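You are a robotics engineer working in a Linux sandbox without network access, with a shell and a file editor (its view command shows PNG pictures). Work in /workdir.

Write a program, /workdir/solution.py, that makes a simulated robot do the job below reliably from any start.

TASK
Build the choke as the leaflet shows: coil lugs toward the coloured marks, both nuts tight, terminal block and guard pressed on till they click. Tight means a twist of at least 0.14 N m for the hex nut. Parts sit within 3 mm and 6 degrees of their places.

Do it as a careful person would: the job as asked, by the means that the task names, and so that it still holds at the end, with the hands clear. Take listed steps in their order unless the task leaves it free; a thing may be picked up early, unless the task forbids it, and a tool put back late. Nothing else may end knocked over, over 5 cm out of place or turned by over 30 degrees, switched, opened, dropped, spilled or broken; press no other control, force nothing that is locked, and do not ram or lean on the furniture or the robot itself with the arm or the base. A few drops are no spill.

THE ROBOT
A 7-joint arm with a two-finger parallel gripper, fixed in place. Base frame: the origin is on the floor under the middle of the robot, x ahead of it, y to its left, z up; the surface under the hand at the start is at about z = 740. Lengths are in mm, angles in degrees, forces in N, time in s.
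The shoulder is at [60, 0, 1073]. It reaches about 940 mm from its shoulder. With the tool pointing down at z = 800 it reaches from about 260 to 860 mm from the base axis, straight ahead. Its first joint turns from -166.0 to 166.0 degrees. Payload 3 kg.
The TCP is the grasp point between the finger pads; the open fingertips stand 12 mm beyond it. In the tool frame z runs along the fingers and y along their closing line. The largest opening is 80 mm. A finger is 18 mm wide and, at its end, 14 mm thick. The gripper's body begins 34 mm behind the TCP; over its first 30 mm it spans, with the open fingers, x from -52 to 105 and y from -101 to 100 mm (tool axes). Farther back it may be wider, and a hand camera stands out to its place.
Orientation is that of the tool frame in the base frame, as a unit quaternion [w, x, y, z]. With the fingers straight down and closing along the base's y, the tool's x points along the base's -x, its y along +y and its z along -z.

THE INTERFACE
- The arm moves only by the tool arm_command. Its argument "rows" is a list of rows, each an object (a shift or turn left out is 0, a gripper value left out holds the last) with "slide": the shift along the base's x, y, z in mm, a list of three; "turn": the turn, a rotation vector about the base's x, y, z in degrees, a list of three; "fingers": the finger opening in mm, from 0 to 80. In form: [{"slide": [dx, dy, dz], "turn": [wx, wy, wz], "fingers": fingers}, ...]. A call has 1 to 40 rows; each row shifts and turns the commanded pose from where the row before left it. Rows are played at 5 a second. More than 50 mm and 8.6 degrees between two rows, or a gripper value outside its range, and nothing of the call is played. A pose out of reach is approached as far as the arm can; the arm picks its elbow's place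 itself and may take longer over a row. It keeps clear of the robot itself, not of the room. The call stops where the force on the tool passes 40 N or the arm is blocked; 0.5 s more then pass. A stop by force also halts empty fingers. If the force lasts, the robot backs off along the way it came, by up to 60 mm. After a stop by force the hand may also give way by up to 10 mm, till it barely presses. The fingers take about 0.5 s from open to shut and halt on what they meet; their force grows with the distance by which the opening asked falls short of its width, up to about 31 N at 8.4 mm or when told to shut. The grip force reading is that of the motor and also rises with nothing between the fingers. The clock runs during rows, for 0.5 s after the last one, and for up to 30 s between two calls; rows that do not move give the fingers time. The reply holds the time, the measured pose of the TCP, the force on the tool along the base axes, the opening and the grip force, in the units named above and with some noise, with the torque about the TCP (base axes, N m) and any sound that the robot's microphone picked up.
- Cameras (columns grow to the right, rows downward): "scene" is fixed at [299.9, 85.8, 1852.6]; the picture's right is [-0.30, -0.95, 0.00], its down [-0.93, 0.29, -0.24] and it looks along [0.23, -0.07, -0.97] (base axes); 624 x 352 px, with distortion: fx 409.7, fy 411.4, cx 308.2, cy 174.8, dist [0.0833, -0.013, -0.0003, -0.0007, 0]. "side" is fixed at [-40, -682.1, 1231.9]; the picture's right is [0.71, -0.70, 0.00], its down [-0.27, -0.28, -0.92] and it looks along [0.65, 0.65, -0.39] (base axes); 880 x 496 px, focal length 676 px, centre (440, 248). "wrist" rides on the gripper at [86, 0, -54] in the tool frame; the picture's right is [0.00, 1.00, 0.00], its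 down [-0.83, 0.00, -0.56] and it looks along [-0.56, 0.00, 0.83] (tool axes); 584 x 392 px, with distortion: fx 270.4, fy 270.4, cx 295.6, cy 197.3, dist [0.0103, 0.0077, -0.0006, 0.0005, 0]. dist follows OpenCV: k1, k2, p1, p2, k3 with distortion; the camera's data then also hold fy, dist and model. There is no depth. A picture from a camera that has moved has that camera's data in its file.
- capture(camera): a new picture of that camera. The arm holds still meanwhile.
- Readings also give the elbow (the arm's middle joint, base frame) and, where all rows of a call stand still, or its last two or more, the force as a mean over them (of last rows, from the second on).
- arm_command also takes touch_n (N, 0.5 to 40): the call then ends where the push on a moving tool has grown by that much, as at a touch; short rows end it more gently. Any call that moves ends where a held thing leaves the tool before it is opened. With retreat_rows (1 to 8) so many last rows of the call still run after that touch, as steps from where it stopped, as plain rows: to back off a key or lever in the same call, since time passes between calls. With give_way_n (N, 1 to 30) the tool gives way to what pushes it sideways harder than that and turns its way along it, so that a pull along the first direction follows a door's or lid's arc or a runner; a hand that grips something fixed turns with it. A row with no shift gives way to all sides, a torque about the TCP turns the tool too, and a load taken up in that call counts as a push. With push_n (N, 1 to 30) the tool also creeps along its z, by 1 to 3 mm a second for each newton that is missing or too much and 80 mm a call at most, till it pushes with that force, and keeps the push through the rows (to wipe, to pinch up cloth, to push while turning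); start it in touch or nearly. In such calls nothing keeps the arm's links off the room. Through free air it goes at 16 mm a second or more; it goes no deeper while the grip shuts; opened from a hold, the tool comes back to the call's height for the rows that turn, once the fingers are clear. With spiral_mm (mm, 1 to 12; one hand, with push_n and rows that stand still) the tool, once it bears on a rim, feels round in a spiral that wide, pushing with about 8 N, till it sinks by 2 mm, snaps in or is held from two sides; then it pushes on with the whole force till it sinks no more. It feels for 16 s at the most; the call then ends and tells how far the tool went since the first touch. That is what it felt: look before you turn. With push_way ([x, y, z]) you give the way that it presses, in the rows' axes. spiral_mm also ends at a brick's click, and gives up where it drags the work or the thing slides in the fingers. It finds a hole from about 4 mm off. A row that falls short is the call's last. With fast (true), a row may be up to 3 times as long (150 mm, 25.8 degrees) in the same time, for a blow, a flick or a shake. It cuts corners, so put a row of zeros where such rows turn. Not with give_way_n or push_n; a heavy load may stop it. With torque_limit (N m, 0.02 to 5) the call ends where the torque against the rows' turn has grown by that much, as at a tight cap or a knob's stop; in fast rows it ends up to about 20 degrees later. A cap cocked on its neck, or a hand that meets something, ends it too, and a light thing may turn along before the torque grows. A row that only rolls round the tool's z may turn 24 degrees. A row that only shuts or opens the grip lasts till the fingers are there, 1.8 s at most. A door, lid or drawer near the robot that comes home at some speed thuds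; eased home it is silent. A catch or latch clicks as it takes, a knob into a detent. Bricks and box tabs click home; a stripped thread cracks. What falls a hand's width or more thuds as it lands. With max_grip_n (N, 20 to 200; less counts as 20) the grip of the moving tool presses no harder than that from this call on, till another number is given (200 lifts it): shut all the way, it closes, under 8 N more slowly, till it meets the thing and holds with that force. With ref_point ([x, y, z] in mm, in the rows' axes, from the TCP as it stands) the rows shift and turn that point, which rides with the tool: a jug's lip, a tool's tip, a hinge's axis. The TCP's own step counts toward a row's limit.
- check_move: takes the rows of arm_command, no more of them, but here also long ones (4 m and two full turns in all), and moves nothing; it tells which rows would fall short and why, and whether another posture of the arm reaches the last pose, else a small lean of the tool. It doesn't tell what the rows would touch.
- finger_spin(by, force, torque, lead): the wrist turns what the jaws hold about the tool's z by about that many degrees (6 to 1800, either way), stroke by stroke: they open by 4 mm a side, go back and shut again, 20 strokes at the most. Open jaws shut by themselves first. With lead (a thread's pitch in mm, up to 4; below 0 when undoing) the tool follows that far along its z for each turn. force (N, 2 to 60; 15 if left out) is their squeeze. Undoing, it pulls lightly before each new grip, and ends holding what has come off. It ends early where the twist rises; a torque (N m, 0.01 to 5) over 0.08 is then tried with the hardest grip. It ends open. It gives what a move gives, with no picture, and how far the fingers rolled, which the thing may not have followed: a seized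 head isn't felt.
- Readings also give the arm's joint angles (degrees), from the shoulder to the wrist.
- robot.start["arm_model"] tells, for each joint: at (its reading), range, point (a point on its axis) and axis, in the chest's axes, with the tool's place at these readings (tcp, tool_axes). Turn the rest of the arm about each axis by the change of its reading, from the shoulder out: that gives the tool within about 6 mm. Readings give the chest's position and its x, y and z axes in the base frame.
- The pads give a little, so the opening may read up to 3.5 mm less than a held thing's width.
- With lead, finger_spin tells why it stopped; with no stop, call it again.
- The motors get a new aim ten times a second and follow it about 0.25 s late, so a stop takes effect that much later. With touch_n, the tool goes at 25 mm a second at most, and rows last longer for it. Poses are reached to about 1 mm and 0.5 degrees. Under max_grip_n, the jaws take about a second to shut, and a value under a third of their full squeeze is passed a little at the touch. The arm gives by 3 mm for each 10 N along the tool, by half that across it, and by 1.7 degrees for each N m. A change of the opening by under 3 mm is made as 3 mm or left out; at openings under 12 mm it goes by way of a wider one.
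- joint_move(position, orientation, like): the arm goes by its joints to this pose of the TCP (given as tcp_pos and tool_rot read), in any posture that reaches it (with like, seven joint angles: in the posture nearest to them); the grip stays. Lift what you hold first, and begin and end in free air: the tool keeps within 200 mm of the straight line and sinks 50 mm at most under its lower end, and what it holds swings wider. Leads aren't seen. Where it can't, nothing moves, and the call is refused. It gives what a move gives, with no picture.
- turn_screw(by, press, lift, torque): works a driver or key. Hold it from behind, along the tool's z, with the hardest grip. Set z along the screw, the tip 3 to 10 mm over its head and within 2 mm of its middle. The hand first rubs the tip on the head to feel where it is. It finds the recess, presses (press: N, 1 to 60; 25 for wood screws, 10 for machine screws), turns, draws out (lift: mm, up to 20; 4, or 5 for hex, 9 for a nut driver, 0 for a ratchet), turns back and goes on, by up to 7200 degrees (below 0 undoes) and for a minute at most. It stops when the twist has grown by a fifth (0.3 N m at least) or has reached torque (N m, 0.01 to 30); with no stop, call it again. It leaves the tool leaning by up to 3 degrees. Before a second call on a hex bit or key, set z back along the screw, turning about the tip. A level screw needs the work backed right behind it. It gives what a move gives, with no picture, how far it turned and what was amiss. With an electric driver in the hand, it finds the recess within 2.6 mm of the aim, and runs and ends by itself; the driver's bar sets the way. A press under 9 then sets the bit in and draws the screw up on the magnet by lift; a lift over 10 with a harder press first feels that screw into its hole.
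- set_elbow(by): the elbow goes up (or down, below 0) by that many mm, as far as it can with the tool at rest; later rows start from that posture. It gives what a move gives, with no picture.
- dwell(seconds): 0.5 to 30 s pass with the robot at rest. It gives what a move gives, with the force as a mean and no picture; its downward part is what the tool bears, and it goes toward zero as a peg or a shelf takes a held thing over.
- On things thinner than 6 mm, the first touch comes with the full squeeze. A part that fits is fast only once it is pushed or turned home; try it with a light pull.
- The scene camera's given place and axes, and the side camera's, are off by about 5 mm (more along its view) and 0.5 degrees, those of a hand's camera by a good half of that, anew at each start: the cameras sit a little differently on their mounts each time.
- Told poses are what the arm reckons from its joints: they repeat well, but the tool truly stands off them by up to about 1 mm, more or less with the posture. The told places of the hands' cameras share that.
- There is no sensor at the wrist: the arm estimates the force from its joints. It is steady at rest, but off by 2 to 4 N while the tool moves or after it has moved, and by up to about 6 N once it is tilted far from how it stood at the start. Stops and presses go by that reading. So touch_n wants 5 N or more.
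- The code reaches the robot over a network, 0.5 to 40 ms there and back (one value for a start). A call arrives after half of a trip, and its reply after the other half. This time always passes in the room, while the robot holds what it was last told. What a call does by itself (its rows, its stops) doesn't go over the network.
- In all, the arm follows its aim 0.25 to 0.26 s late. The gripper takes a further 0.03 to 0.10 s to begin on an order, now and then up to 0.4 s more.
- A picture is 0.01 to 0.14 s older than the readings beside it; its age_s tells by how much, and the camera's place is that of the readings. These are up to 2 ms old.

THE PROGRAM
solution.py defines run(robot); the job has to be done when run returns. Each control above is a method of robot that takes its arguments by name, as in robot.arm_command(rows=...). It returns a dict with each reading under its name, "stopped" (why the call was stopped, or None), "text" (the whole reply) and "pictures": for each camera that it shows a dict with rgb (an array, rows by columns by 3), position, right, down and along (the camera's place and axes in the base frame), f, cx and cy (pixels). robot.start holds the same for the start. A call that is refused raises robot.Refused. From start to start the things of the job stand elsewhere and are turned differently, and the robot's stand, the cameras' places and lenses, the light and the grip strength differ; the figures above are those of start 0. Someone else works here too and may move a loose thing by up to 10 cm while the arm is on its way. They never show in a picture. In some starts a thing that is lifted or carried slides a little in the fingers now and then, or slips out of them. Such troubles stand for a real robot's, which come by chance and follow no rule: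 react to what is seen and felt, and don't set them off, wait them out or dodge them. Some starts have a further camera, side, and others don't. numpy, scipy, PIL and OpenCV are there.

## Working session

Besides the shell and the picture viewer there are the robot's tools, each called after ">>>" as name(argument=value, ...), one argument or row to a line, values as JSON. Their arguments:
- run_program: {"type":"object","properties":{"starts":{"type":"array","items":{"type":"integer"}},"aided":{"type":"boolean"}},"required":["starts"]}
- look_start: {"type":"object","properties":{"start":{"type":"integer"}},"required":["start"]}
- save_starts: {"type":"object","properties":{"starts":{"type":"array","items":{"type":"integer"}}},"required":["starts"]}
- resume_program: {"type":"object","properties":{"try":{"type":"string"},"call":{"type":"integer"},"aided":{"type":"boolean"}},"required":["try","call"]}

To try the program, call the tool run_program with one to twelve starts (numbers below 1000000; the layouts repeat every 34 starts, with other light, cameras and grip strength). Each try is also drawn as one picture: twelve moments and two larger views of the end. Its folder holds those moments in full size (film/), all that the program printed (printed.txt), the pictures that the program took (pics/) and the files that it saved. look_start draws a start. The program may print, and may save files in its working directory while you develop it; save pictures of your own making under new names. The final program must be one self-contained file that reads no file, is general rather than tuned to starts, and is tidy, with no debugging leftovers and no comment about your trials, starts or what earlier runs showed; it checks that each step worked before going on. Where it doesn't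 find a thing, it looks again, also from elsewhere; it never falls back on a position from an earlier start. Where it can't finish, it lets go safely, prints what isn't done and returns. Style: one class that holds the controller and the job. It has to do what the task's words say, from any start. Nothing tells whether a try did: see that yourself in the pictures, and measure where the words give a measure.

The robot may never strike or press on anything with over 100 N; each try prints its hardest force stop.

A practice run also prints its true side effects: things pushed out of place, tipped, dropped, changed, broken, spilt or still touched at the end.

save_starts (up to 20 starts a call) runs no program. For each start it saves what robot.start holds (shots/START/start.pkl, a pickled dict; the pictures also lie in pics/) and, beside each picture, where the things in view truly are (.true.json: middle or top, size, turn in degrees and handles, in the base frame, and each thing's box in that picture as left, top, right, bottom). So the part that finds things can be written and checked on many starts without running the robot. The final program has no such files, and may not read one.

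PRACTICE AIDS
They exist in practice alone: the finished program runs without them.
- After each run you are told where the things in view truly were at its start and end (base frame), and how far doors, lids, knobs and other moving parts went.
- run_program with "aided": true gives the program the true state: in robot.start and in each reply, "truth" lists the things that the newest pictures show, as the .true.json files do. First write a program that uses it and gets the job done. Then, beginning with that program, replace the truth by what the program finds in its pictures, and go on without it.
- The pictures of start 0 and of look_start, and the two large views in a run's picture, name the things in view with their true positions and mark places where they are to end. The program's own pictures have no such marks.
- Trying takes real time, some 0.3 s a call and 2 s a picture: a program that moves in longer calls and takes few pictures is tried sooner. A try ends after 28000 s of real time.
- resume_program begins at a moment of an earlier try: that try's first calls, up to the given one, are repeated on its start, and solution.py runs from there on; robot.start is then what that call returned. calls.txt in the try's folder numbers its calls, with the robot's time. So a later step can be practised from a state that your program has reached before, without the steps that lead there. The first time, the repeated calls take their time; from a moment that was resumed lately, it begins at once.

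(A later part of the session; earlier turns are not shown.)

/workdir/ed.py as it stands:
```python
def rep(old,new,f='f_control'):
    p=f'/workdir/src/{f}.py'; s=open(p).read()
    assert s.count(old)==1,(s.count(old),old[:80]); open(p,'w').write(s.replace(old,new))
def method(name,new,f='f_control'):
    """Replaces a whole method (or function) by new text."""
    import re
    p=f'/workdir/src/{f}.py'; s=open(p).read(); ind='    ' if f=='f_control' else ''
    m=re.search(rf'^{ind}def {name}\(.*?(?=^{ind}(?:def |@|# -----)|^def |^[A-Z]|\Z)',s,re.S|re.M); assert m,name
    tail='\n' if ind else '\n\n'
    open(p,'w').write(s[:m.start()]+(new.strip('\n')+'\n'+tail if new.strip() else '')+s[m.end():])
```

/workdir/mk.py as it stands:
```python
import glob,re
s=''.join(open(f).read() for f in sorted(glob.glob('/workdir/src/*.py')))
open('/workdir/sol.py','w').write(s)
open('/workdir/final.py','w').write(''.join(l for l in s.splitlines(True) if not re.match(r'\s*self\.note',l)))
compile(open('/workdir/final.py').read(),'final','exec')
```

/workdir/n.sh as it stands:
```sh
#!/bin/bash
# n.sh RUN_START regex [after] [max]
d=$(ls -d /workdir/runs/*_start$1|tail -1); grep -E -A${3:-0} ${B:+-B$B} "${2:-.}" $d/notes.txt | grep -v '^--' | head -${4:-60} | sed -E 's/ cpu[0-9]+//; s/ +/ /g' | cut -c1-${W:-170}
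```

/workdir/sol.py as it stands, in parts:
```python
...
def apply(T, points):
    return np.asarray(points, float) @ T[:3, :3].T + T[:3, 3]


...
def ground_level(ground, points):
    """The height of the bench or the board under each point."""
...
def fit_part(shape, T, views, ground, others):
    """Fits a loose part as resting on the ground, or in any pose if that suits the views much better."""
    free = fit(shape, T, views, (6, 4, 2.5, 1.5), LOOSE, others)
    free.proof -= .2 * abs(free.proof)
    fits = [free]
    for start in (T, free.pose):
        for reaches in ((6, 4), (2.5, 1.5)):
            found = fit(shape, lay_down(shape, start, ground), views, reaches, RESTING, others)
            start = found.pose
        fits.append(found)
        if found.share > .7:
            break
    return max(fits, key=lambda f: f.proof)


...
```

```bash
cd /workdir && cat > x.py <<'E'
from ed import *
rep('''    free.proof -= .2 * abs(free.proof)
''','''    points = apply(free.pose, shape.frame)
    sunk = (ground_level(ground, points) - points[:, 2]).max() > 3
    free.proof -= (.45 if sunk else .2) * abs(free.proof)
''','d_search')
E
python x.py && python mk.py; export OMP_NUM_THREADS=1 OPENBLAS_NUM_THREADS=1; python sv.py 'runs/02[12]_start3*'; for f in v/new*.pkl; do cp $f ${f/new/state}; done; python dry.py 3,31| cut -c1-200; cat devsol.py; cat solution.py
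```

```text
021_start3 views 11 cpu 11 missing [] bad []
022_start30 views 11 cpu 10 missing [] bad []
022_start31 views 11 cpu 9 missing [] bad []
022_start33 views 11 cpu 10 missing [] bad []
3: cpu 16 motion 546s setbacks 0 coil(48,-18) PUSH bar bar(24,18) guard(33,-10)
31: cpu 16 motion 487s setbacks 2 collar(50,0) nut(13,0) guard(33,25)
    FAIL clamp bar: the bar lies so that the hand cannot take it r=771 in core [ 160. -278.   12.] up [0. 0. 1.]
import sys; sys.path.insert(0,'/workdir')
from dev import run
import sys; sys.path.insert(0,'/workdir')
from dev import run
```

>>> run_program(
  starts=[20,31,11,12,28,27,13,6,48,56,66,35],
)

```text
start 20: the program ran to its end; ended at 930 s after 613 calls; force stops 0; side effects: none; picture: runs/023_start20/film.png
truly, at the start (base frame, mm): choke core middle [389.0, -297.0, 808.0], turned -136.0 degrees; insulating collar middle [753.0, -283.0, 744.0], turned -39.0 degrees; insulating collar middle [655.0, 140.0, 744.0], turned 148.0 degrees; choke coil middle [406.0, -59.0, 771.0], turned 120.0 degrees; insulating collar middle [667.0, 31.0, 751.0], turned -81.0 degrees; insulating collar middle [534.0, -357.0, 744.0], turned -120.0 degrees; choke coil middle [349.0, -153.0, 763.0], turned 40.0 degrees; insulating collar middle [296.0, -240.0, 744.0], turned -81.0 degrees; insulating collar middle [625.0, -145.0, 752.0], turned 150.0 degrees; choke coil middle [489.0, -106.0, 771.0], turned 166.0 degrees; iron yoke middle [240.0, -495.0, 759.0], turned -135.0 degrees; clamp bar middle [132.0, -575.0, 755.0], turned -58.0 degrees; hex nut middle [487.0, -447.0, 746.0], turned -56.0 degrees; terminal block middle [209.0, -264.0, 752.0], turned 127.0 degrees; terminal guard middle [140.0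, -451.0, 755.0], turned 141.0 degrees; kitting board middle [564.0, -62.0, 744.0], turned -137.0 degrees
truly, at the end (base frame, mm): choke core middle [388.0, -298.0, 808.0], turned -137.0 degrees; insulating collar middle [433.0, -255.0, 826.0], turned 44.0 degrees; insulating collar middle [343.0, -341.0, 826.0], turned 43.0 degrees; choke coil middle [431.0, -252.0, 799.0], turned -137.0 degrees; insulating collar middle [388.0, -298.0, 826.0], turned 43.0 degrees; insulating collar middle [388.0, -298.0, 772.0], turned 44.0 degrees; choke coil middle [386.0, -295.0, 799.0], turned -136.0 degrees; insulating collar middle [433.0, -256.0, 772.0], turned -137.0 degrees; insulating collar middle [343.0, -340.0, 772.0], turned 43.0 degrees; choke coil middle [340.0, -337.0, 799.0], turned -137.0 degrees; iron yoke middle [388.0, -298.0, 842.0], turned 43.0 degrees; clamp bar middle [388.0, -298.0, 860.0], turned 43.0 degrees; hex nut middle [465.0, -225.0, 866.0], turned 167.0 degrees; terminal block middle [388.0, -298.0, 873.0], turned -137.0 degrees; terminal guard middle [388.0, -298.0, 882.0], turned -137.0 degrees; leaflet middle [583.0, -576.0, 873.0], turned -136.0 degrees
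The choke is built.

start 31: the program ran to its end; ended at 1012 s after 679 calls; force stops 0; side effects: none; picture: runs/023_start31/film.png
truly, at the start (base frame, mm): choke core middle [632.0, -4.0, 808.0], turned -4.0 degrees; insulating collar middle [512.0, 338.0, 752.0], turned -89.0 degrees; insulating collar middle [723.0, 277.0, 752.0], turned 54.0 degrees; choke coil middle [786.0, 158.0, 768.0], turned -28.0 degrees; insulating collar middle [605.0, 134.0, 752.0], turned 164.0 degrees; insulating collar middle [441.0, 178.0, 748.0], turned 100.0 degrees; choke coil middle [519.0, 444.0, 763.0], turned 63.0 degrees; insulating collar middle [630.0, 321.0, 752.0], turned -175.0 degrees; insulating collar middle [692.0, 98.0, 749.0], turned -162.0 degrees; choke coil middle [748.0, 363.0, 771.0], turned 117.0 degrees; iron yoke middle [554.0, -297.0, 759.0], turned 95.0 degrees; clamp bar middle [773.0, -292.0, 755.0], turned 73.0 degrees; hex nut middle [657.0, -403.0, 754.0], turned 3.0 degrees; hex nut middle [643.0, -341.0, 754.0], turned 150.0 degrees; terminal block middle [539.0, -143.0, 752.0], turned 33.0 degrees; terminal guard middle [685.0, -555.0, 747.0], turned -93.0 degrees
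truly, at the end (base frame, mm): choke core middle [632.0, -5.0, 808.0], turned -4.0 degrees; insulating collar middle [631.0, -5.0, 826.0], turned 176.0 degrees; insulating collar middle [693.0, -8.0, 772.0], turned 177.0 degrees; choke coil middle [570.0, -5.0, 799.0], turned -4.0 degrees; insulating collar middle [570.0, -1.0, 772.0], turned -4.0 degrees; insulating collar middle [632.0, -5.0, 772.0], turned -4.0 degrees; choke coil middle [631.0, -9.0, 799.0], turned -3.0 degrees; insulating collar middle [570.0, -1.0, 826.0], turned 176.0 degrees; insulating collar middle [694.0, -9.0, 826.0], turned -4.0 degrees; choke coil middle [693.0, -13.0, 799.0], turned -4.0 degrees; iron yoke middle [631.0, -5.0, 842.0], turned -4.0 degrees; clamp bar middle [632.0, -5.0, 860.0], turned -4.0 degrees; hex nut middle [737.0, -11.0, 866.0], turned -95.0 degrees; hex nut middle [527.0, 2.0, 867.0], turned 147.0 degrees; terminal block middle [632.0, -5.0, 873.0], turned -4.0 degrees; terminal guard middle [632.0, -5.0, 882.0], turned 176.0 degrees
upper collar at the green mark: the fingers missed the collar
upper collar at the red mark: the collar slipped out of the fingers
The choke is built.

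start 11: the program ran to its end; ended at 967 s after 610 calls; force stops 0; side effects: none; picture: runs/023_start11/film.png
truly, at the start (base frame, mm): choke core middle [513.0, -332.0, 808.0], turned -138.0 degrees; insulating collar middle [694.0, 114.0, 749.0], turned 115.0 degrees; insulating collar middle [883.0, 1.0, 744.0], turned 174.0 degrees; choke coil middle [666.0, 5.0, 771.0], turned 130.0 degrees; insulating collar middle [658.0, -106.0, 752.0], turned -103.0 degrees; insulating collar middle [783.0, -217.0, 752.0], turned -17.0 degrees; choke coil middle [651.0, -354.0, 763.0], turned 144.0 degrees; insulating collar middle [358.0, -221.0, 744.0], turned 131.0 degrees; insulating collar middle [482.0, -126.0, 744.0], turned 47.0 degrees; choke coil middle [469.0, -231.0, 763.0], turned 7.0 degrees; iron yoke middle [352.0, -499.0, 759.0], turned -170.0 degrees; clamp bar middle [509.0, -552.0, 747.0], turned -140.0 degrees; hex nut middle [266.0, -345.0, 754.0], turned 146.0 degrees; hex nut middle [493.0, -668.0, 746.0], turned -154.0 degrees; terminal block middle [69.0, -531.0, 758.0], turned 159.0 degrees; terminal guard middle [312.0, -384.0, 755.0], turned -156.0 degrees
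truly, at the end (base frame, mm): choke core middle [513.0, -332.0, 808.0], turned -138.0 degrees; insulating collar middle [513.0, -333.0, 826.0], turned -138.0 degrees; insulating collar middle [468.0, -374.0, 826.0], turned 42.0 degrees; choke coil middle [556.0, -287.0, 799.0], turned -138.0 degrees; insulating collar middle [467.0, -374.0, 772.0], turned -138.0 degrees; insulating collar middle [560.0, -291.0, 826.0], turned -138.0 degrees; choke coil middle [510.0, -329.0, 799.0], turned -138.0 degrees; insulating collar middle [559.0, -292.0, 772.0], turned 42.0 degrees; insulating collar middle [513.0, -332.0, 772.0], turned -138.0 degrees; choke coil middle [465.0, -371.0, 799.0], turned -138.0 degrees; iron yoke middle [514.0, -332.0, 842.0], turned 42.0 degrees; clamp bar middle [514.0, -332.0, 860.0], turned 42.0 degrees; hex nut middle [591.0, -262.0, 867.0], turned 115.0 degrees; hex nut middle [435.0, -403.0, 867.0], turned 51.0 degrees; terminal block middle [514.0, -332.0, 873.0], turned -138.0 degrees; terminal guard middle [514.0, -332.0, 882.0], turned 42.0 degrees
terminal block: the block, or something near it, has been moved
The choke is built.

start 12: the program ran to its end; ended at 1049 s after 685 calls; force stops 0; side effects: none; picture: runs/023_start12/film.png
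truly, at the start (base frame, mm): choke core middle [474.0, 290.0, 808.0], turned -45.0 degrees; insulating collar middle [47.0, 480.0, 752.0], turned -145.0 degrees; insulating collar middle [100.0, 391.0, 750.0], turned -148.0 degrees; choke coil middle [242.0, 639.0, 771.0], turned -31.0 degrees; insulating collar middle [304.0, 259.0, 744.0], turned -118.0 degrees; insulating collar middle [224.0, 478.0, 752.0], turned -48.0 degrees; choke coil middle [314.0, 438.0, 771.0], turned 164.0 degrees; insulating collar middle [503.0, 415.0, 744.0], turned -82.0 degrees; insulating collar middle [375.0, 572.0, 749.0], turned -157.0 degrees; choke coil middle [416.0, 498.0, 771.0], turned 2.0 degrees; iron yoke middle [715.0, 138.0, 759.0], turned -53.0 degrees; clamp bar middle [835.0, 83.0, 755.0], turned 35.0 degrees; hex nut middle [456.0, 184.0, 746.0], turned -137.0 degrees; hex nut middle [785.0, -11.0, 754.0], turned 126.0 degrees; terminal block middle [852.0, 184.0, 757.0], turned -165.0 degrees; terminal guard middle [610.0, 328.0, 747.0], turned 138.0 degrees
truly, at the end (base frame, mm): choke core middle [474.0, 290.0, 808.0], turned -45.0 degrees; insulating collar middle [518.0, 247.0, 826.0], turned -45.0 degrees; insulating collar middle [474.0, 290.0, 826.0], turned 135.0 degrees; choke coil middle [427.0, 331.0, 799.0], turned -45.0 degrees; insulating collar middle [474.0, 290.0, 772.0], turned 135.0 degrees; insulating collar middle [431.0, 334.0, 826.0], turned 135.0 degrees; choke coil middle [471.0, 286.0, 799.0], turned -44.0 degrees; insulating collar middle [431.0, 334.0, 772.0], turned 135.0 degrees; insulating collar middle [518.0, 246.0, 772.0], turned -45.0 degrees; choke coil middle [515.0, 243.0, 799.0], turned -45.0 degrees; iron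 yoke middle [474.0, 290.0, 842.0], turned 135.0 degrees; clamp bar middle [475.0, 290.0, 860.0], turned -45.0 degrees; hex nut middle [548.0, 216.0, 867.0], turned -157.0 degrees; hex nut middle [399.0, 364.0, 867.0], turned 28.0 degrees; terminal block middle [475.0, 290.0, 873.0], turned 135.0 degrees; terminal guard middle [475.0, 290.0, 882.0], turned 135.0 degrees
clamp bar: the bar caught on its way down
clamp bar: the bar caught on its way down
The choke is built.

start 28: the program ran to its end; ended at 913 s after 555 calls; force stops 0; side effects: none; picture: runs/023_start28/film.png
truly, at the start (base frame, mm): choke core middle [548.0, 163.0, 808.0], turned -90.0 degrees; insulating collar middle [399.0, 596.0, 750.0], turned -168.0 degrees; insulating collar middle [507.0, 497.0, 752.0], turned -176.0 degrees; choke coil middle [710.0, 442.0, 763.0], turned 158.0 degrees; insulating collar middle [606.0, 414.0, 752.0], turned -86.0 degrees; insulating collar middle [615.0, 638.0, 744.0], turned 101.0 degrees; choke coil middle [438.0, 284.0, 767.0], turned -71.0 degrees; insulating collar middle [405.0, 365.0, 752.0], turned -91.0 degrees; insulating collar middle [711.0, 175.0, 744.0], turned -1.0 degrees; choke coil middle [615.0, 337.0, 771.0], turned -75.0 degrees; iron yoke middle [407.0, 120.0, 751.0], turned 85.0 degrees; clamp bar middle [681.0, 18.0, 752.0], turned -74.0 degrees; hex nut middle [690.0, -180.0, 746.0], turned -6.0 degrees; hex nut middle [586.0, -297.0, 746.0], turned 161.0 degrees; terminal block middle [528.0, -142.0, 760.0], turned 136.0 degrees; terminal guard middle [442.0, -55.0, 755.0], turned -90.0 degrees
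truly, at the end (base frame, mm): choke core middle [548.0, 163.0, 808.0], turned -90.0 degrees; insulating collar middle [549.0, 163.0, 826.0], turned -90.0 degrees; insulating collar middle [548.0, 225.0, 826.0], turned -90.0 degrees; choke coil middle [543.0, 225.0, 799.0], turned -90.0 degrees; insulating collar middle [549.0, 102.0, 772.0], turned -90.0 degrees; insulating collar middle [548.0, 102.0, 826.0], turned 90.0 degrees; choke coil middle [544.0, 163.0, 799.0], turned -89.0 degrees; insulating collar middle [548.0, 164.0, 772.0], turned -90.0 degrees; insulating collar middle [548.0, 225.0, 772.0], turned -90.0 degrees; choke coil middle [544.0, 101.0, 799.0], turned -90.0 degrees; iron yoke middle [549.0, 163.0, 842.0], turned -90.0 degrees; clamp bar middle [548.0, 163.0, 861.0], turned 90.0 degrees; hex nut middle [772.0, 540.0, 746.0], turned -66.0 degrees; hex nut middle [548.0, 268.0, 866.0], turned 29.0 degrees; terminal block middle [528.0, -142.0, 760.0], turned 136.0 degrees; terminal guard middle [442.0, -55.0, 755.0], turned -90.0 degrees
upper collar at the red mark: the collar slipped out of the fingers
nut at the yellow end: the nut slipped out of the fingers
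nut at the red end: the nut slipped out of the fingers
nut at the red end: the nut lies so that the hand cannot take it
nut at the red end: the nut lies so that the hand cannot take it
nut at the red end: the nut lies so that the hand cannot take it
nut at the red end: the nut lies so that the hand cannot take it
nut at the red end: the nut lies so that the hand cannot take it
nut at the red end: the nut lies so that the hand cannot take it
nut at the red end: the nut lies so that the hand cannot take it
Not done: nut at the red end, terminal block, terminal guard

start 27: the program ran to its end; ended at 999 s after 635 calls; force stops 0; side effects: none; picture: runs/023_start27/film.png
truly, at the start (base frame, mm): choke core middle [428.0, 341.0, 808.0], turned -129.0 degrees; insulating collar middle [17.0, 510.0, 752.0], turned 52.0 degrees; insulating collar middle [-12.0, 707.0, 750.0], turned 76.0 degrees; choke coil middle [101.0, 805.0, 768.0], turned -80.0 degrees; insulating collar middle [230.0, 385.0, 744.0], turned 163.0 degrees; insulating collar middle [62.0, 660.0, 752.0], turned -121.0 degrees; choke coil middle [273.0, 508.0, 763.0], turned 137.0 degrees; insulating collar middle [159.0, 331.0, 744.0], turned -64.0 degrees; insulating collar middle [182.0, 698.0, 752.0], turned -37.0 degrees; choke coil middle [350.0, 561.0, 763.0], turned 106.0 degrees; iron yoke middle [570.0, 219.0, 759.0], turned -46.0 degrees; clamp bar middle [687.0, 50.0, 753.0], turned 29.0 degrees; hex nut middle [768.0, 401.0, 746.0], turned -26.0 degrees; hex nut middle [499.0, 77.0, 754.0], turned 115.0 degrees; terminal block middle [356.0, 446.0, 752.0], turned -115.0 degrees; terminal guard middle [478.0, 182.0, 755.0], turned -117.0 degrees
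truly, at the end (base frame, mm): choke core middle [428.0, 341.0, 808.0], turned -129.0 degrees; insulating collar middle [467.0, 390.0, 826.0], turned -129.0 degrees; insulating collar middle [389.0, 293.0, 826.0], turned 51.0 degrees; choke coil middle [463.0, 393.0, 799.0], turned -129.0 degrees; insulating collar middle [429.0, 342.0, 772.0], turned 51.0 degrees; insulating collar middle [428.0, 342.0, 826.0], turned 51.0 degrees; choke coil middle [425.0, 345.0, 799.0], turned -129.0 degrees; insulating collar middle [466.0, 389.0, 772.0], turned 51.0 degrees; insulating collar middle [389.0, 293.0, 772.0], turned -129.0 degrees; choke coil middle [386.0, 296.0, 799.0], turned -129.0 degrees; iron yoke middle [428.0, 342.0, 842.0], turned 51.0 degrees; clamp bar middle [428.0, 342.0, 860.0], turned -129.0 degrees; hex nut middle [362.0, 260.0, 867.0], turned -5.0 degrees; hex nut middle [494.0, 423.0, 867.0], turned -113.0 degrees; terminal block middle [428.0, 342.0, 873.0], turned 51.0 degrees; terminal guard middle [428.0, 342.0, 882.0], turned 50.0 degrees
The choke is built.

start 13: the program ran to its end; ended at 636 s after 388 calls; force stops 0; side effects: none; picture: runs/023_start13/film.png
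truly, at the start (base frame, mm): choke core middle [450.0, 481.0, 808.0], turned -30.0 degrees; insulating collar middle [242.0, 642.0, 752.0], turned -75.0 degrees; insulating collar middle [-35.0, 698.0, 744.0], turned 15.0 degrees; choke coil middle [368.0, 828.0, 763.0], turned -51.0 degrees; insulating collar middle [95.0, 549.0, 751.0], turned -125.0 degrees; insulating collar middle [74.0, 783.0, 744.0], turned -46.0 degrees; choke coil middle [231.0, 765.0, 771.0], turned 154.0 degrees; insulating collar middle [432.0, 318.0, 744.0], turned -68.0 degrees; insulating collar middle [390.0, 738.0, 744.0], turned -149.0 degrees; choke coil middle [294.0, 393.0, 763.0], turned 119.0 degrees; iron yoke middle [646.0, 407.0, 759.0], turned -143.0 degrees; clamp bar middle [845.0, 389.0, 747.0], turned -71.0 degrees; hex nut middle [605.0, 163.0, 754.0], turned -64.0 degrees; hex nut middle [627.0, 120.0, 754.0], turned -54.0 degrees; terminal block middle [678.0, 71.0, 759.0], turned 19.0 degrees; terminal guard middle [772.0, 168.0, 754.0], turned -33.0 degrees
truly, at the end (base frame, mm): choke core middle [450.0, 481.0, 808.0], turned -30.0 degrees; insulating collar middle [504.0, 451.0, 772.0], turned -30.0 degrees; insulating collar middle [504.0, 450.0, 826.0], turned 150.0 degrees; choke coil middle [395.0, 509.0, 799.0], turned -30.0 degrees; insulating collar middle [397.0, 512.0, 826.0], turned 150.0 degrees; insulating collar middle [451.0, 482.0, 826.0], turned 150.0 degrees; choke coil middle [449.0, 478.0, 799.0], turned -30.0 degrees; insulating collar middle [397.0, 512.0, 772.0], turned 150.0 degrees; insulating collar middle [450.0, 482.0, 772.0], turned 149.0 degrees; choke coil middle [502.0, 447.0, 799.0], turned -30.0 degrees; iron yoke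 middle [451.0, 481.0, 842.0], turned 150.0 degrees; clamp bar middle [808.0, 365.0, 747.0], turned -64.0 degrees; hex nut middle [605.0, 163.0, 754.0], turned -64.0 degrees; hex nut middle [627.0, 120.0, 754.0], turned -54.0 degrees; terminal block middle [678.0, 71.0, 759.0], turned 19.0 degrees; terminal guard middle [772.0, 168.0, 754.0], turned -33.0 degrees
clamp bar: the bar lies so that the hand cannot take it
clamp bar: the bar lies so that the hand cannot take it
clamp bar: the bar lies so that the hand cannot take it
clamp bar: the bar lies so that the hand cannot take it
clamp bar: the bar lies so that the hand cannot take it
clamp bar: the bar lies so that the hand cannot take it
clamp bar: the bar lies so that the hand cannot take it
clamp bar: the bar lies so that the hand cannot take it
Not done: clamp bar, nut at the yellow end, nut at the red end, terminal block, terminal guard

start 6: the program ran to its end; ended at 995 s after 654 calls; force stops 0; side effects: none; picture: runs/023_start6/film.png
truly, at the start (base frame, mm): choke core middle [457.0, -360.0, 808.0], turned -48.0 degrees; insulating collar middle [672.0, -183.0, 752.0], turned -16.0 degrees; insulating collar middle [596.0, -45.0, 751.0], turned 12.0 degrees; choke coil middle [744.0, -388.0, 763.0], turned -41.0 degrees; insulating collar middle [852.0, -34.0, 744.0], turned -55.0 degrees; insulating collar middle [876.0, -111.0, 744.0], turned -43.0 degrees; choke coil middle [906.0, -200.0, 767.0], turned -41.0 degrees; insulating collar middle [482.0, -138.0, 748.0], turned -50.0 degrees; insulating collar middle [809.0, -293.0, 749.0], turned 17.0 degrees; choke coil middle [749.0, -227.0, 771.0], turned -45.0 degrees; iron yoke middle [350.0, -654.0, 759.0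], turned -121.0 degrees; clamp bar middle [188.0, -643.0, 754.0], turned 67.0 degrees; hex nut middle [411.0, -463.0, 754.0], turned 37.0 degrees; hex nut middle [60.0, -545.0, 746.0], turned 81.0 degrees; terminal block middle [622.0, -458.0, 752.0], turned -99.0 degrees; terminal guard middle [563.0, -302.0, 747.0], turned -74.0 degrees
truly, at the end (base frame, mm): choke core middle [457.0, -359.0, 808.0], turned -48.0 degrees; insulating collar middle [458.0, -360.0, 772.0], turned 132.0 degrees; insulating collar middle [499.0, -405.0, 772.0], turned 132.0 degrees; choke coil middle [413.0, -316.0, 799.0], turned -48.0 degrees; insulating collar middle [458.0, -359.0, 826.0], turned 132.0 degrees; insulating collar middle [499.0, -405.0, 826.0], turned 132.0 degrees; choke coil middle [454.0, -362.0, 799.0], turned -48.0 degrees; insulating collar middle [417.0, -313.0, 772.0], turned -48.0 degrees; insulating collar middle [416.0, -312.0, 826.0], turned 132.0 degrees; choke coil middle [495.0, -408.0, 799.0], turned -48.0 degrees; iron yoke middle [458.0, -359.0, 842.0], turned 132.0 degrees; clamp bar middle [458.0, -360.0, 860.0], turned -49.0 degrees; hex nut middle [388.0, -281.0, 867.0], turned -113.0 degrees; hex nut middle [527.0, -438.0, 867.0], turned -151.0 degrees; terminal block middle [458.0, -360.0, 873.0], turned 132.0 degrees; terminal guard middle [458.0, -360.0, 882.0], turned 132.0 degrees
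The choke is built.

start 48: the program ran to its end; ended at 983 s after 662 calls; force stops 0; side effects: none; picture: runs/023_start48/film.png
truly, at the start (base frame, mm): choke core middle [421.0, -119.0, 808.0], turned 168.0 degrees; insulating collar middle [361.0, 243.0, 752.0], turned -141.0 degrees; insulating collar middle [489.0, 183.0, 752.0], turned -70.0 degrees; choke coil middle [635.0, 140.0, 767.0], turned 80.0 degrees; insulating collar middle [291.0, 80.0, 749.0], turned 117.0 degrees; insulating collar middle [604.0, -31.0, 744.0], turned -83.0 degrees; choke coil middle [626.0, 226.0, 769.0], turned -122.0 degrees; insulating collar middle [453.0, 269.0, 752.0], turned 36.0 degrees; insulating collar middle [528.0, 425.0, 744.0], turned 128.0 degrees; choke coil middle [527.0, 59.0, 769.0], turned -111.0 degrees; iron yoke middle [639.0, -222.0, 757.0], turned -101.0 degrees; clamp bar middle [684.0, -378.0, 753.0], turned 164.0 degrees; hex nut middle [483.0, -378.0, 754.0], turned -148.0 degrees; hex nut middle [401.0, -461.0, 754.0], turned 35.0 degrees; terminal block middle [390.0, -558.0, 752.0], turned 168.0 degrees; terminal guard middle [570.0, -252.0, 755.0], turned 79.0 degrees
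truly, at the end (base frame, mm): choke core middle [421.0, -117.0, 808.0], turned 168.0 degrees; insulating collar middle [361.0, -104.0, 772.0], turned 167.0 degrees; insulating collar middle [422.0, -118.0, 772.0], turned 168.0 degrees; choke coil middle [483.0, -126.0, 799.0], turned 168.0 degrees; insulating collar middle [361.0, -103.0, 826.0], turned -12.0 degrees; insulating collar middle [481.0, -131.0, 772.0], turned -12.0 degrees; choke coil middle [423.0, -113.0, 799.0], turned 167.0 degrees; insulating collar middle [482.0, -130.0, 826.0], turned 168.0 degrees; insulating collar middle [421.0, -117.0, 826.0], turned 168.0 degrees; choke coil middle [362.0, -99.0, 799.0], turned 168.0 degrees; iron yoke middle [422.0, -117.0, 842.0], turned -13.0 degrees; clamp bar middle [422.0, -117.0, 860.0], turned 167.0 degrees; hex nut middle [524.0, -140.0, 867.0], turned 68.0 degrees; hex nut middle [319.0, -95.0, 867.0], turned 107.0 degrees; terminal block middle [422.0, -117.0, 873.0], turned 168.0 degrees; terminal guard middle [422.0, -117.0, 882.0], turned 168.0 degrees
upper collar at the green mark: the collar slipped out of the fingers
The choke is built.

start 56: the program ran to its end; ended at 2097 s after 1395 calls; force stops 0; side effects: none; picture: runs/023_start56/film.png
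truly, at the start (base frame, mm): choke core middle [421.0, 285.0, 808.0], turned 32.0 degrees; insulating collar middle [69.0, 517.0, 752.0], turned -148.0 degrees; insulating collar middle [295.0, 436.0, 752.0], turned -160.0 degrees; choke coil middle [323.0, 813.0, 763.0], turned -148.0 degrees; insulating collar middle [112.0, 627.0, 752.0], turned -68.0 degrees; insulating collar middle [472.0, 750.0, 744.0], turned -23.0 degrees; choke coil middle [172.0, 712.0, 768.0], turned -148.0 degrees; insulating collar middle [423.0, 457.0, 744.0], turned -148.0 degrees; insulating collar middle [593.0, 451.0, 744.0], turned 151.0 degrees; choke coil middle [427.0, 607.0, 768.0], turned 26.0 degrees; iron yoke middle [603.0, 271.0, 752.0], turned -148.0 degrees; clamp bar middle [851.0, 164.0, 755.0], turned -70.0 degrees; hex nut middle [728.0, 312.0, 754.0], turned -163.0 degrees; hex nut middle [480.0, 167.0, 747.0], turned 23.0 degrees; terminal block middle [653.0, 190.0, 760.0], turned -57.0 degrees; terminal guard middle [734.0, 103.0, 755.0], turned 62.0 degrees
truly, at the end (base frame, mm): choke core middle [421.0, 287.0, 808.0], turned 31.0 degrees; insulating collar middle [368.0, 256.0, 826.0], turned 31.0 degrees; insulating collar middle [422.0, 287.0, 772.0], turned -149.0 degrees; choke coil middle [370.0, 252.0, 799.0], turned 31.0 degrees; insulating collar middle [422.0, 288.0, 826.0], turned -149.0 degrees; insulating collar middle [475.0, 319.0, 826.0], turned -149.0 degrees; choke coil middle [424.0, 284.0, 799.0], turned 31.0 degrees; insulating collar middle [369.0, 255.0, 772.0], turned -149.0 degrees; insulating collar middle [474.0, 319.0, 772.0], turned -150.0 degrees; choke coil middle [477.0, 315.0, 799.0], turned 31.0 degrees; iron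 yoke middle [422.0, 287.0, 842.0], turned -149.0 degrees; clamp bar middle [421.0, 286.0, 860.0], turned -149.0 degrees; hex nut middle [331.0, 233.0, 866.0], turned -180.0 degrees; hex nut middle [511.0, 341.0, 867.0], turned -112.0 degrees; terminal block middle [653.0, 190.0, 760.0], turned -57.0 degrees; terminal guard middle [734.0, 103.0, 755.0], turned 62.0 degrees
lower collar at the red mark: the collar slipped out of the fingers
clamp bar: the bar slipped out of the fingers
nut at the red end: the fingers met something beside the nut
nut at the red end: the nut does not go down its thread
nut at the red end: the nut does not go down its thread
nut at the red end: the nut does not go down its thread
nut at the red end: the nut does not go down its thread
nut at the red end: the nut does not go down its thread
nut at the red end: the nut does not go down its thread
nut at the red end: the nut does not go down its thread
Not done: nut at the red end, terminal block, terminal guard

start 66: the program ran to its end; ended at 1024 s after 644 calls; force stops 2, the hardest at 42 N; side effects: none; picture: runs/023_start66/film.png
truly, at the start (base frame, mm): choke core middle [490.0, 70.0, 808.0], turned -90.0 degrees; insulating collar middle [381.0, 579.0, 744.0], turned -169.0 degrees; insulating collar middle [304.0, 455.0, 751.0], turned -92.0 degrees; choke coil middle [388.0, 366.0, 771.0], turned 75.0 degrees; insulating collar middle [349.0, 183.0, 744.0], turned -102.0 degrees; insulating collar middle [631.0, 348.0, 748.0], turned -6.0 degrees; choke coil middle [300.0, 286.0, 769.0], turned 22.0 degrees; insulating collar middle [471.0, 244.0, 752.0], turned 148.0 degrees; insulating collar middle [585.0, 511.0, 750.0], turned 54.0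 degrees; choke coil middle [595.0, 65.0, 763.0], turned 72.0 degrees; iron yoke middle [660.0, -228.0, 757.0], turned 3.0 degrees; clamp bar middle [617.0, -293.0, 755.0], turned 9.0 degrees; hex nut middle [410.0, -6.0, 746.0], turned 2.0 degrees; hex nut middle [478.0, -372.0, 754.0], turned -69.0 degrees; terminal block middle [380.0, 70.0, 752.0], turned -74.0 degrees; terminal guard middle [411.0, -398.0, 753.0], turned -41.0 degrees
truly, at the end (base frame, mm): choke core middle [490.0, 70.0, 808.0], turned -90.0 degrees; insulating collar middle [490.0, 8.0, 826.0], turned -90.0 degrees; insulating collar middle [490.0, 132.0, 826.0], turned -90.0 degrees; choke coil middle [486.0, 132.0, 799.0], turned -90.0 degrees; insulating collar middle [490.0, 70.0, 772.0], turned 90.0 degrees; insulating collar middle [490.0, 8.0, 772.0], turned -91.0 degrees; choke coil middle [486.0, 71.0, 799.0], turned -90.0 degrees; insulating collar middle [490.0, 132.0, 772.0], turned -90.0 degrees; insulating collar middle [490.0, 70.0, 826.0], turned -90.0 degrees; choke coil middle [486.0, 8.0, 799.0], turned -90.0 degrees; iron yoke middle [490.0, 70.0, 842.0], turned -90.0 degrees; clamp bar middle [490.0, 71.0, 860.0], turned -90.0 degrees; hex nut middle [490.0, 175.0, 867.0], turned -15.0 degrees; terminal block middle [490.0, 71.0, 873.0], turned 90.0 degrees; terminal guard middle [490.0, 71.0, 882.0], turned 90.0 degrees; leaflet middle [809.0, 83.0, 873.0], turned -96.0 degrees
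terminal block: the fingers met something beside the block
The choke is built.

start 35: the program ran to its end; ended at 874 s after 586 calls; force stops 0; side effects: none; picture: runs/023_start35/film.png
truly, at the start (base frame, mm): choke core middle [320.0, -433.0, 808.0], turned -137.0 degrees; insulating collar middle [534.0, -30.0, 751.0], turned -4.0 degrees; insulating collar middle [480.0, -121.0, 752.0], turned -38.0 degrees; choke coil middle [698.0, -321.0, 763.0], turned -61.0 degrees; insulating collar middle [738.0, -162.0, 744.0], turned 147.0 degrees; insulating collar middle [264.0, -251.0, 744.0], turned -39.0 degrees; choke coil middle [421.0, -45.0, 763.0], turned 128.0 degrees; insulating collar middle [368.0, -114.0, 749.0], turned 118.0 degrees; insulating collar middle [208.0, -306.0, 744.0], turned 18.0 degrees; choke coil middle [592.0, -402.0, 763.0], turned -41.0 degrees; iron yoke middle [370.0, -623.0, 751.0], turned 55.0 degrees; clamp bar middle [-47.0, -744.0, 755.0], turned 138.0 degrees; hex nut middle [34.0, -467.0, 754.0], turned -48.0 degrees; hex nut middle [11.0, -668.0, 754.0], turned -74.0 degrees; terminal block middle [144.0, -406.0, 752.0], turned -71.0 degrees; terminal guard middle [111.0, -631.0, 755.0], turned 133.0 degrees
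truly, at the end (base frame, mm): choke core middle [320.0, -433.0, 808.0], turned -137.0 degrees; insulating collar middle [320.0, -433.0, 826.0], turned -137.0 degrees; insulating collar middle [366.0, -391.0, 826.0], turned -137.0 degrees; choke coil middle [363.0, -387.0, 799.0], turned -137.0 degrees; insulating collar middle [275.0, -476.0, 826.0], turned 43.0 degrees; insulating collar middle [320.0, -433.0, 772.0], turned 42.0 degrees; choke coil middle [317.0, -430.0, 799.0], turned -137.0 degrees; insulating collar middle [275.0, -475.0, 772.0], turned -137.0 degrees; insulating collar middle [366.0, -391.0, 772.0], turned -136.0 degrees; choke coil middle [272.0, -472.0, 799.0], turned -137.0 degrees; iron yoke middle [320.0, -433.0, 842.0], turned -137.0 degrees; clamp bar middle [320.0, -433.0, 860.0], turned -138.0 degrees; hex nut middle [397.0, -361.0, 866.0], turned -46.0 degrees; hex nut middle [243.0, -504.0, 867.0], turned -107.0 degrees; terminal block middle [320.0, -433.0, 873.0], turned 42.0 degrees; terminal guard middle [320.0, -433.0, 882.0], turned -138.0 degrees
The choke is built.
```

```bash
cd /workdir; echo == 56; ./n.sh 56 "STEP nut at the red" 400 1000 | grep -v "  t " | head -70 | cut -c1-150
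```

```text
== 56
868 c528 v135 STEP nut at the red end
870 c529 v135 posture [ 5. -20. 40. 163. 22. 35. -5.] [ 39. -16. 1. 164. 1. 33. 10.] [-0.1 0.18 -0.5 0.25 -0.05 0.11] None
873 c531 v136 inspect nut None [ 0.21 -0.34 0.32 0. -0.3 0.08] 0.73 ((-0.00 0.33) (-0.00 0.33))
873 c531 v136 direct None
873 c531 v136 move nut (15 32 29 [-0. -0. 1.] [ 70.07 562.17 764.83 79.93 32.49 -5.77])
877 c533 v137 before grasp [ 0.18 -0.3 0.32 -0.11 -0.17 0. ] 0.72
881 c536 v137 stop stopped in row 4: changed by as much as was asked [482.9 162.3 763. ] (1.30 -0.80 0.50) [ 11. 27. 4. 135. 56. 37. 30.]
884 c538 v137 stop stopped in row 4: changed by as much as was asked [483. 162.1 763. ] (1.70 -0.10 -0.40) [ 11. 27. 4. 135. 56. 37. 30.]
884 c539 v137 SETBACK the fingers met something beside the nut
889 c542 v137 STEP nut at the red end
893 c544 v138 inspect nut None [-0.2 0.21 -0.49 0.07 0.75 0.06] 0.84 ((-0.00 0.39) (-0.00 0.39) (1.00 0.12))
895 c546 v139 inspect nut None [ 0.05 -0.03 0.16 0.02 0.02 -0.07] 0.79 ((-0.00 0.73) (-0.00 0.72) (1.00 0.18))
900 c548 v140 inspect nut None [-0.02 -0.03 0.03 -0.01 -0.26 0.03] 0.78 ((-0.00 1.07) (-0.00 1.07) (1.00 0.24))
900 c548 v140 direct None
900 c548 v140 move nut (15 -32 29 [0. 0. 1.] [ 71.69 562.44 763.71 98.31 -32.65 -4.77])
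902 c549 v140 posture [ -9. 14. 27. 146. -18. 22. -58.] [ 18. 12. 2. 147. -1. 21. -70.] [ 0.11 0.19 0.28 -0. -0. -0.1 ] None
905 c551 v141 before grasp [-0.13 0.32 0.12 -0.01 -0.39 0.04] 0.73
910 c555 v141 grip 13.90 30.40
930 c563 v142 inspect nut None [ -0.16 3.05 0.22 0.05 0.01 -58.78] 0.79 ((1.00 0.36) (1.00 0.36))
933 c565 v143 inspect nut None [ 0.27 -0.11 -0.31 -0.1 -0.02 0.8 ] 0.73 ((1.00 0.64) (1.00 0.64))
935 c566 v143 posture [ 37. 28. 33. 125. -27. 34. 19.] [ 69. 23. 2. 126. -1. 31. 0.] [-0. 0.13 0.54 0.09 0.07 0.29] None
938 c568 v144 inspect nut None [-0.25 -0.04 0.28 0.02 0.07 0.88] 0.68 ((1.00 0.86) (1.00 0.86) (0.00 0.22))
938 c568 v144 direct (13 0 27 3.47)
942 c570 v145 before grasp [-0.1 -0.21 0.32 -0.03 -0.02 0.28] 0.67
947 c574 v145 grip 12.50 30.00
948 c576 v146 in hand [-0.68 -0.7 0.45 0.7 -0.07 -0.02] 0.87
954 c578 v147 in hand [ 0.09 0.15 -0.12 0.03 0.05 0.13] 0.94
955 c580 v148 in hand [-0.01 0.02 -0.01 0. -0.04 -0.07] 0.79
955 c580 v148 guide [-0.46 0. 0.2 -0. 0. 0. ] 0.74
958 c583 v149 in hand [-0.04 -0.11 0.06 -0.15 0.06 0.11] 0.93
959 c584 v149 settle [ 0.08 -0.62 -0.29 0.06 -0.28 -0.07]
960 c585 v149 settle [-0.22 0.28 0.31 -0.2 0.24 -0.07]
962 c586 v149 settle [-0.02 -0.32 -0.19 -0.2 0.24 -0.07]
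963 c587 v149 stop stopped in row 4: changed by as much as was asked [511.5 340.5 890.3] (0.20 1.30 -1.10) [ 48. 18. -11. 124. 5. 38. 2.]
963 c587 v149 insert nut at the red end [-0.18 0.22 16.39 0.2 -0.24 0.07] lift 8.30 (0.20 1.30 -1.10)
965 c588 v149 stop stopped in row 3: it sank and bears again, or is held from two sides [511.3 339.9 882.2] (0.30 1.40 -2.30) [ 48. 19. -11. 124. 6. 3
965 c588 v149 spiral [-0.38 -0.38 8.29 0.11 0.09 0.07] 0]] stopped in row 3: it sank and bears again, or is held from two sides; the commanded pose is
967 c591 v150 nut [-1.05 0.07 8.52 0.35 -0.26 1.04] 0.89
971 c594 v150 grip 12.50 30.00
975 c597 v151 nut [-0.23 0.33 7.64 -0.28 0.32 76.09] 0.80
980 c600 v151 grip 12.50 30.00
983 c603 v152 nut [ -0. 0.45 6.7 0.22 -0.36 -167.91] 0.78
987 c606 v152 grip 12.50 30.50
991 c609 v153 nut [ 0.17 0.4 6.13 -0.23 -0.06 -49.18] 0.79
995 c612 v153 grip 12.50 29.90
999 c615 v154 nut [ 0.07 0.46 5.07 -0.31 0.04 69.94] 0.80
1003 c618 v154 grip 12.50 29.90
1007 c621 v155 nut [ -0.02 0.52 4.08 0.09 -0.15 -169.07] 0.80
1011 c624 v155 grip 12.50 29.80
1015 c627 v156 nut [ 0.03 0.22 3.84 -0.2 -0.01 -40.8 ] 0.79
1019 c630 v156 grip 12.50 30.30
1023 c633 v157 nut [ 0.04 -0.01 3.84 -0.24 0.03 36.74] 0.74
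1028 c636 v157 grip 12.50 30.00
1032 c639 v158 nut [ 0.1 -0.22 3.76 -0.15 -0.13 32.6 ] 0.79
1036 c642 v158 grip 12.50 30.20
1040 c645 v159 nut [ 0.1 -0.17 3.73 -0.19 0.47 141.18] 0.73
1044 c648 v159 grip 12.50 30.40
1049 c651 v160 nut [-0.01 -0.34 3.59 -0.03 0.04 41.32] 0.73
1054 c654 v160 grip 12.50 30.30
1057 c657 v161 nut [ 0.08 -0.37 3.45 -0.17 -0.02 38.59] 0.71
1062 c660 v161 grip 12.50 30.00
1066 c663 v162 nut [ 0.06 -0.33 3.47 -0.11 -0.04 36.23] 0.72
1071 c666 v162 grip 12.50 30.30
1074 c669 v163 nut [ 0.19 -0.28 3.35 -0.19 -0.04 34.02] 0.77
1079 c672 v163 grip 12.50 30.20
1083 c675 v164 nut [ 0.27 -0.32 3.65 -0.17 -0. 31.64] 0.77
1088 c678 v164 grip 12.50 29.40
1092 c681 v165 nut [ 0.35 0.01 3.87 -0.18 0.76 146.45] 0.59
1096 c684 v165 grip 12.60 30.00
1100 c687 v166 nut [ 0.65 0.14 3.59 -0.42 -0.54 -96.23] 0.60
```

```bash
cd /workdir && echo == 13; ./n.sh 13 "STEP clamp" 30 24; echo == 28;  ./n.sh 28 "STEP nut at the red" 30 24
```

```text
== 13
495 c311 v88 STEP clamp bar
499 c313 v89 inspect bar None [ 0.75 -0.02 -0.63 0.53 0.26 -0.14] 0.79 ((1.00 0.39) (-1.00 0.29) (-1.00 0.20))
499 c313 v89 direct None
499 c313 v89 move bar None
499 c313 v89 move bar None
499 c313 v89 push bar (True [-47.99 -30.92 0.47 -0.38 0.67 28. ] [ 26.28 877.68 762.45 0. -0. -31. ])
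510 c317 v90 stop stopped in row 11: changed by as much as was asked [847.6 388.6 762.6] (0.40 2.40 0.50) [26. 88. 2. 29. -2. 32. 0.]
514 c318 v90 stop None [789.1 346.7 755. ] (1.00 1.00 0.40) [24. 64. 1. 77. -3. 8. 1.]
518 c321 v91 inspect bar None [ -2.86 -11.95 -0.36 -0.82 0.22 -20.81] 0.77 ((1.00 0.38) (-1.00 0.22) (1.00 -0.02))
518 c321 v91 direct None
518 c321 v91 move bar None
518 c321 v91 move bar None
518 c321 v91 push bar None
518 c321 v91 SETBACK the bar lies so that the hand cannot take it
523 c324 v91 STEP clamp bar
527 c326 v92 inspect bar None [ 0.88 0.15 0.4 0.63 -0.3 0.1 ] 0.76 ((1.00 0.39) (-0.99 0.14))
531 c328 v93 inspect bar None [-0.4 -0.27 -0.7 -1.16 0.28 -0.09] 0.77 ((1.00 0.43) (1.00 0.43) (-1.00 0.39))
535 c330 v94 inspect bar None [-0.15 -0.08 -0.05 0.46 0.02 0.04] 0.73 ((1.00 1.08) (1.00 1.08) (-1.00 0.54))
535 c330 v94 direct None
535 c330 v94 move bar None
535 c330 v94 move bar None
535 c330 v94 push bar None
535 c330 v94 SETBACK the bar lies so that the hand cannot take it
540 c333 v94 STEP clamp bar
== 28
703 c444 v125 STEP nut at the red end
708 c446 v126 inspect nut None [-0.34 1.69 -0.63 2.5 -1.39 7.19] 0.62 ((-0.00 0.24) (-0.00 0.24))
710 c447 v126 posture [ 8. 40. -26. 103. 24. 43. -15.] [-16. 36. -0. 105. 0. 39. -0.] [ 0.33 0.74 0.03 -0.02 -0.11 0.28] None
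713 c449 v127 inspect nut None [-0.17 -0.68 0.37 -0.04 -0.15 0.08] 0.60 ((0.00 0.47) (0.00 0.47))
719 c451 v128 inspect nut None [ 0.08 -0.25 0.25 -0.07 0.52 -0.04] 0.65 ((0.00 0.82) (0.00 0.82))
719 c451 v128 direct None
719 c451 v128 move nut (15 32 29 [-0. -0. 1.] [ 47.53 557.41 764.85 82.47 32.72 -4.32])
724 c453 v129 before grasp [ 0.06 -0.03 -0.05 -0.19 -0.18 0.04] 0.59
729 c457 v129 grip 13.90 33.20
734 c459 v129 stop stopped in row 16: the held thing left the tool [659.5 121.2 910. ] (0.80 -0.20 1.10) [ -6. 32. 18. 98. -0. 68. -44.]
734 c459 v129 heard thud
734 c459 v129 SETBACK the nut slipped out of the fingers
735 c460 v129 STEP nut at the red end
748 c466 v132 fallen nut ()
770 c475 v136 posture [ 14. -3. 34. 130. 1. 75. -1.] [ 31. -2. 17. 129. 1. 75. -0.] [-0.4 0.21 -0.19 -0.03 0.09 -0.06] None
774 c478 v137 posture [ 46. -3. 32. 129. 1. 75. -1.] [ 65. -2. 14. 129. 0. 75. -0.] [-0.26 0.1 0.11 -0.05 -0.18 -0.3 ] None
790 c490 v143 found nut None [773.74 537.3 746.52 89.99 1.62 1.62] 0.66 0.31
793 c491 v143 posture [-14. 37. -30. 76. 17. 83. -9.] [-35. 34. -1. 77. 0. 81. -0.] [-0.26 -0.34 0.84 -0.06 0.21 -0.11] None
801 c493 v144 inspect nut None [-2.74 -0.12 -0.03 0.04 -0.35 0.02] 0.61 ((-0.00 0.24))
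802 c495 v145 inspect nut None [ 0.61 -0.51 -0.16 -0.03 -0.41 0.05] 0.60 ((-0.00 0.46))
805 c497 v146 inspect nut None [ 0.61 -0.38 -0.35 0.04 -0.18 0.06] 0.61 ((-0.00 0.71) (-0.00 0.71))
805 c497 v146 direct None
805 c497 v146 move nut None
805 c497 v146 move nut None
```

```bash
cd /workdir && ./n.sh 56 "STEP clamp bar" 75 75 | grep -v -E "in hand|settle|grip " | cut -c1-140; ./n.sh 56 "v[0-9]+ +(cpu[0-9]+ )?nut \[" 0 400 | tail -120 | awk 'NR%10==0'
```

```text
639 c384 v102 STEP clamp bar
641 c385 v102 posture [ 83. -0. -45. 145. 0. 35. 6.] [ 83. -0. -45. 145. 0. 35. 6.] [ 0.1 -0.4 -0.3 -0.08 -0.14 0.11] None
645 c387 v103 inspect bar None [-0.89 0.51 -0.16 0.11 0.1 -0.06] 0.88 ((1.00 0.46) (1.00 0.46))
645 c387 v103 direct None
645 c387 v103 move bar None
645 c387 v103 move bar None
645 c387 v103 push bar (False [-27.09 -9.77 -0.12 -0.12 0.09 0. ] [ 11.99 833.75 763.91 7.85 2.05 -14.86])
648 c388 v103 posture [ 32. 59. -34. 63. 32. 66. -13.] [12. 54. -0. 64. 0. 63. 0.] [ 0.35 -0.25 0.17 -0.24 0.09 -0.1 ] None
661 c396 v105 inspect bar None [ 0.56 -0.56 0.01 -0.12 -0.02 -0.68] 0.88 ((1.00 0.46) (1.00 0.46))
661 c396 v105 direct (24 0 38 0.00)
666 c398 v106 before grasp [-0.11 -0.03 -0.03 -0.1 -0.11 0.07] 0.82
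675 c405 v107 stop stopped in row 9: the held thing left the tool [684. 198.4 822.1] (0.60 0.60 -1.40) [ 9. 38. 9. 103. -8. 40. -39.]
675 c405 v107 SETBACK the bar slipped out of the fingers
680 c408 v107 STEP clamp bar
693 c414 v110 found bar None [717.52 190.25 751.76 -0.45 -0.55 71.7 ] 0.83 1.29
700 c416 v111 inspect bar None [-0.08 0.32 0.43 0.84 0.01 0.03] 0.87 ((1.00 0.45) (1.00 0.45))
704 c418 v112 inspect bar None [-0. 0.01 -0.15 -0.11 0.1 -0.04] 0.82 ((1.00 0.82) (1.00 0.82) (-0.89 0.16))
707 c420 v113 inspect bar None [-0.1 -0.07 -0.12 0.18 -0.1 0.06] 0.80 ((1.00 1.20) (1.00 1.20))
707 c420 v113 direct (24 0 38 0.00)
711 c422 v114 before grasp [-0.01 0. -0.08 -0.21 -0.02 0.03] 0.78
724 c432 v117 guide [-0.1 0.22 0.42 -0. -0. 0. ] 0.75
739 c443 v118 stop stopped in row 10: changed by as much as was asked [420.7 284. 870.4] (1.20 0.00 -3.40) [ 17. 7. 21. 146. -5. 27. 10.]
739 c443 v118 insert clamp bar [-0.22 -0.58 0.54 -0.15 0.05 -0.04] lift 0 (1.20 0.00 -3.40)
743 c447 v119 seated [-0.25 -0.28 0.73 -0.22 0.14 0.1 ] 0.86 0.86
743 c447 v119 STEP nut at the yellow end
747 c449 v120 inspect nut None [ 0.26 -0.92 0.14 -0.03 0. 0.12] 0.88 ((1.00 0.41) (1.00 0.31))
747 c449 v120 direct (13 0 27 5.23)
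752 c451 v121 before grasp [-0.03 0.01 -0. -0.05 -0.04 0.1 ] 0.85
770 c462 v124 guide [-0.11 0.07 0.36 0. -0. -0. ] 0.62
777 c469 v125 stop stopped in row 3: changed by as much as was asked [332. 229.9 891.3] (-0.50 2.10 -1.30) [ 7. -14. 38. 164. 18. 29. -63.]
777 c469 v125 insert nut at the yellow end [-0.11 -0.26 16.41 0.26 -0.26 -0.08] lift 8.30 (-0.50 2.10 -1.30)
785 c470 v125 stop stopped in row 3: it sank and bears again, or is held from two sides [332. 229.2 883.5] (-0.50 1.80 -1.20) [ 6. -12. 38. 
785 c470 v125 spiral [-0.11 -0.96 8.61 0.09 0.06 -0.08] 0]] stopped in row 3: it sank and bears again, or is held from two sides; the comman
787 c473 v126 nut [-0.7 -0.32 9.18 0.44 -0.07 0.82] 0.83
797 c479 v127 nut [ 0.31 0.33 7.48 -0.31 -0.06 13.6 ] 0.86
805 c485 v128 nut [ 0.59 0.71 6.84 -0.59 0.25 116.2 ] 0.87
813 c491 v129 nut [ 0.72 0.73 6.09 0.11 -0.5 -124.37] 0.87
822 c497 v130 nut [ 0.63 1.05 4.81 -0.29 -0.29 -63.95] 0.85
831 c503 v131 nut [ 0.8 1.16 4.33 -0.3 -0.38 -3. ] 0.81
842 c509 v132 nut [ 0.52 1.64 3.05 -0.35 0.08 58.72] 0.80
850 c515 v133 nut [ 0.57 1.49 2.61 -0.17 0.63 179.41] 0.75
858 c521 v134 nut [ 0.34 1.16 1.73 -0.25 -0.22 -60.74] 0.74
867 c527 v135 nut [ -0.3 0.7 0.65 0.04 0.12 119.95] 0.60
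868 c528 v135 STEP nut at the red end
1154 c725 v172 nut [ 0.01 -0.26 3.62 -0.19 0.23 -105.34] 0.65
1237 c785 v182 nut [ 0.2 -0.27 3.13 -0.25 0.06 26.39] 0.70
1322 c846 v192 nut [ 0.29 0.2 3.13 -0.27 0.13 68.58] 0.64
1409 c906 v202 nut [ 0.37 0.54 3.16 -0.36 0.06 41.11] 0.75
1495 c967 v212 nut [ 0.39 0.46 2.98 -0.22 -0.35 -95.74] 0.77
1581 c1027 v222 nut [ 0.69 1.03 2.95 -0.29 0.11 128.43] 0.73
1667 c1088 v232 nut [ 0.88 1.22 2.54 -0.39 -0.02 -111.16] 0.71
1754 c1148 v242 nut [ 1.18 1.1 2.15 -0.47 -0.03 28.02] 0.75
1839 c1209 v252 nut [ 1.26 1.06 2.32 -0.57 0.14 64.14] 0.69
1928 c1269 v262 nut [ 1.28 1.08 2.15 -0.25 -0.01 39.45] 0.66
2010 c1331 v272 nut [ 0.74 0.57 1.79 -0.32 -0.21 22.96] 0.72
2092 c1391 v282 nut [ 1.15 0.56 1.62 -0.18 -0.06 6.35] 0.71
```

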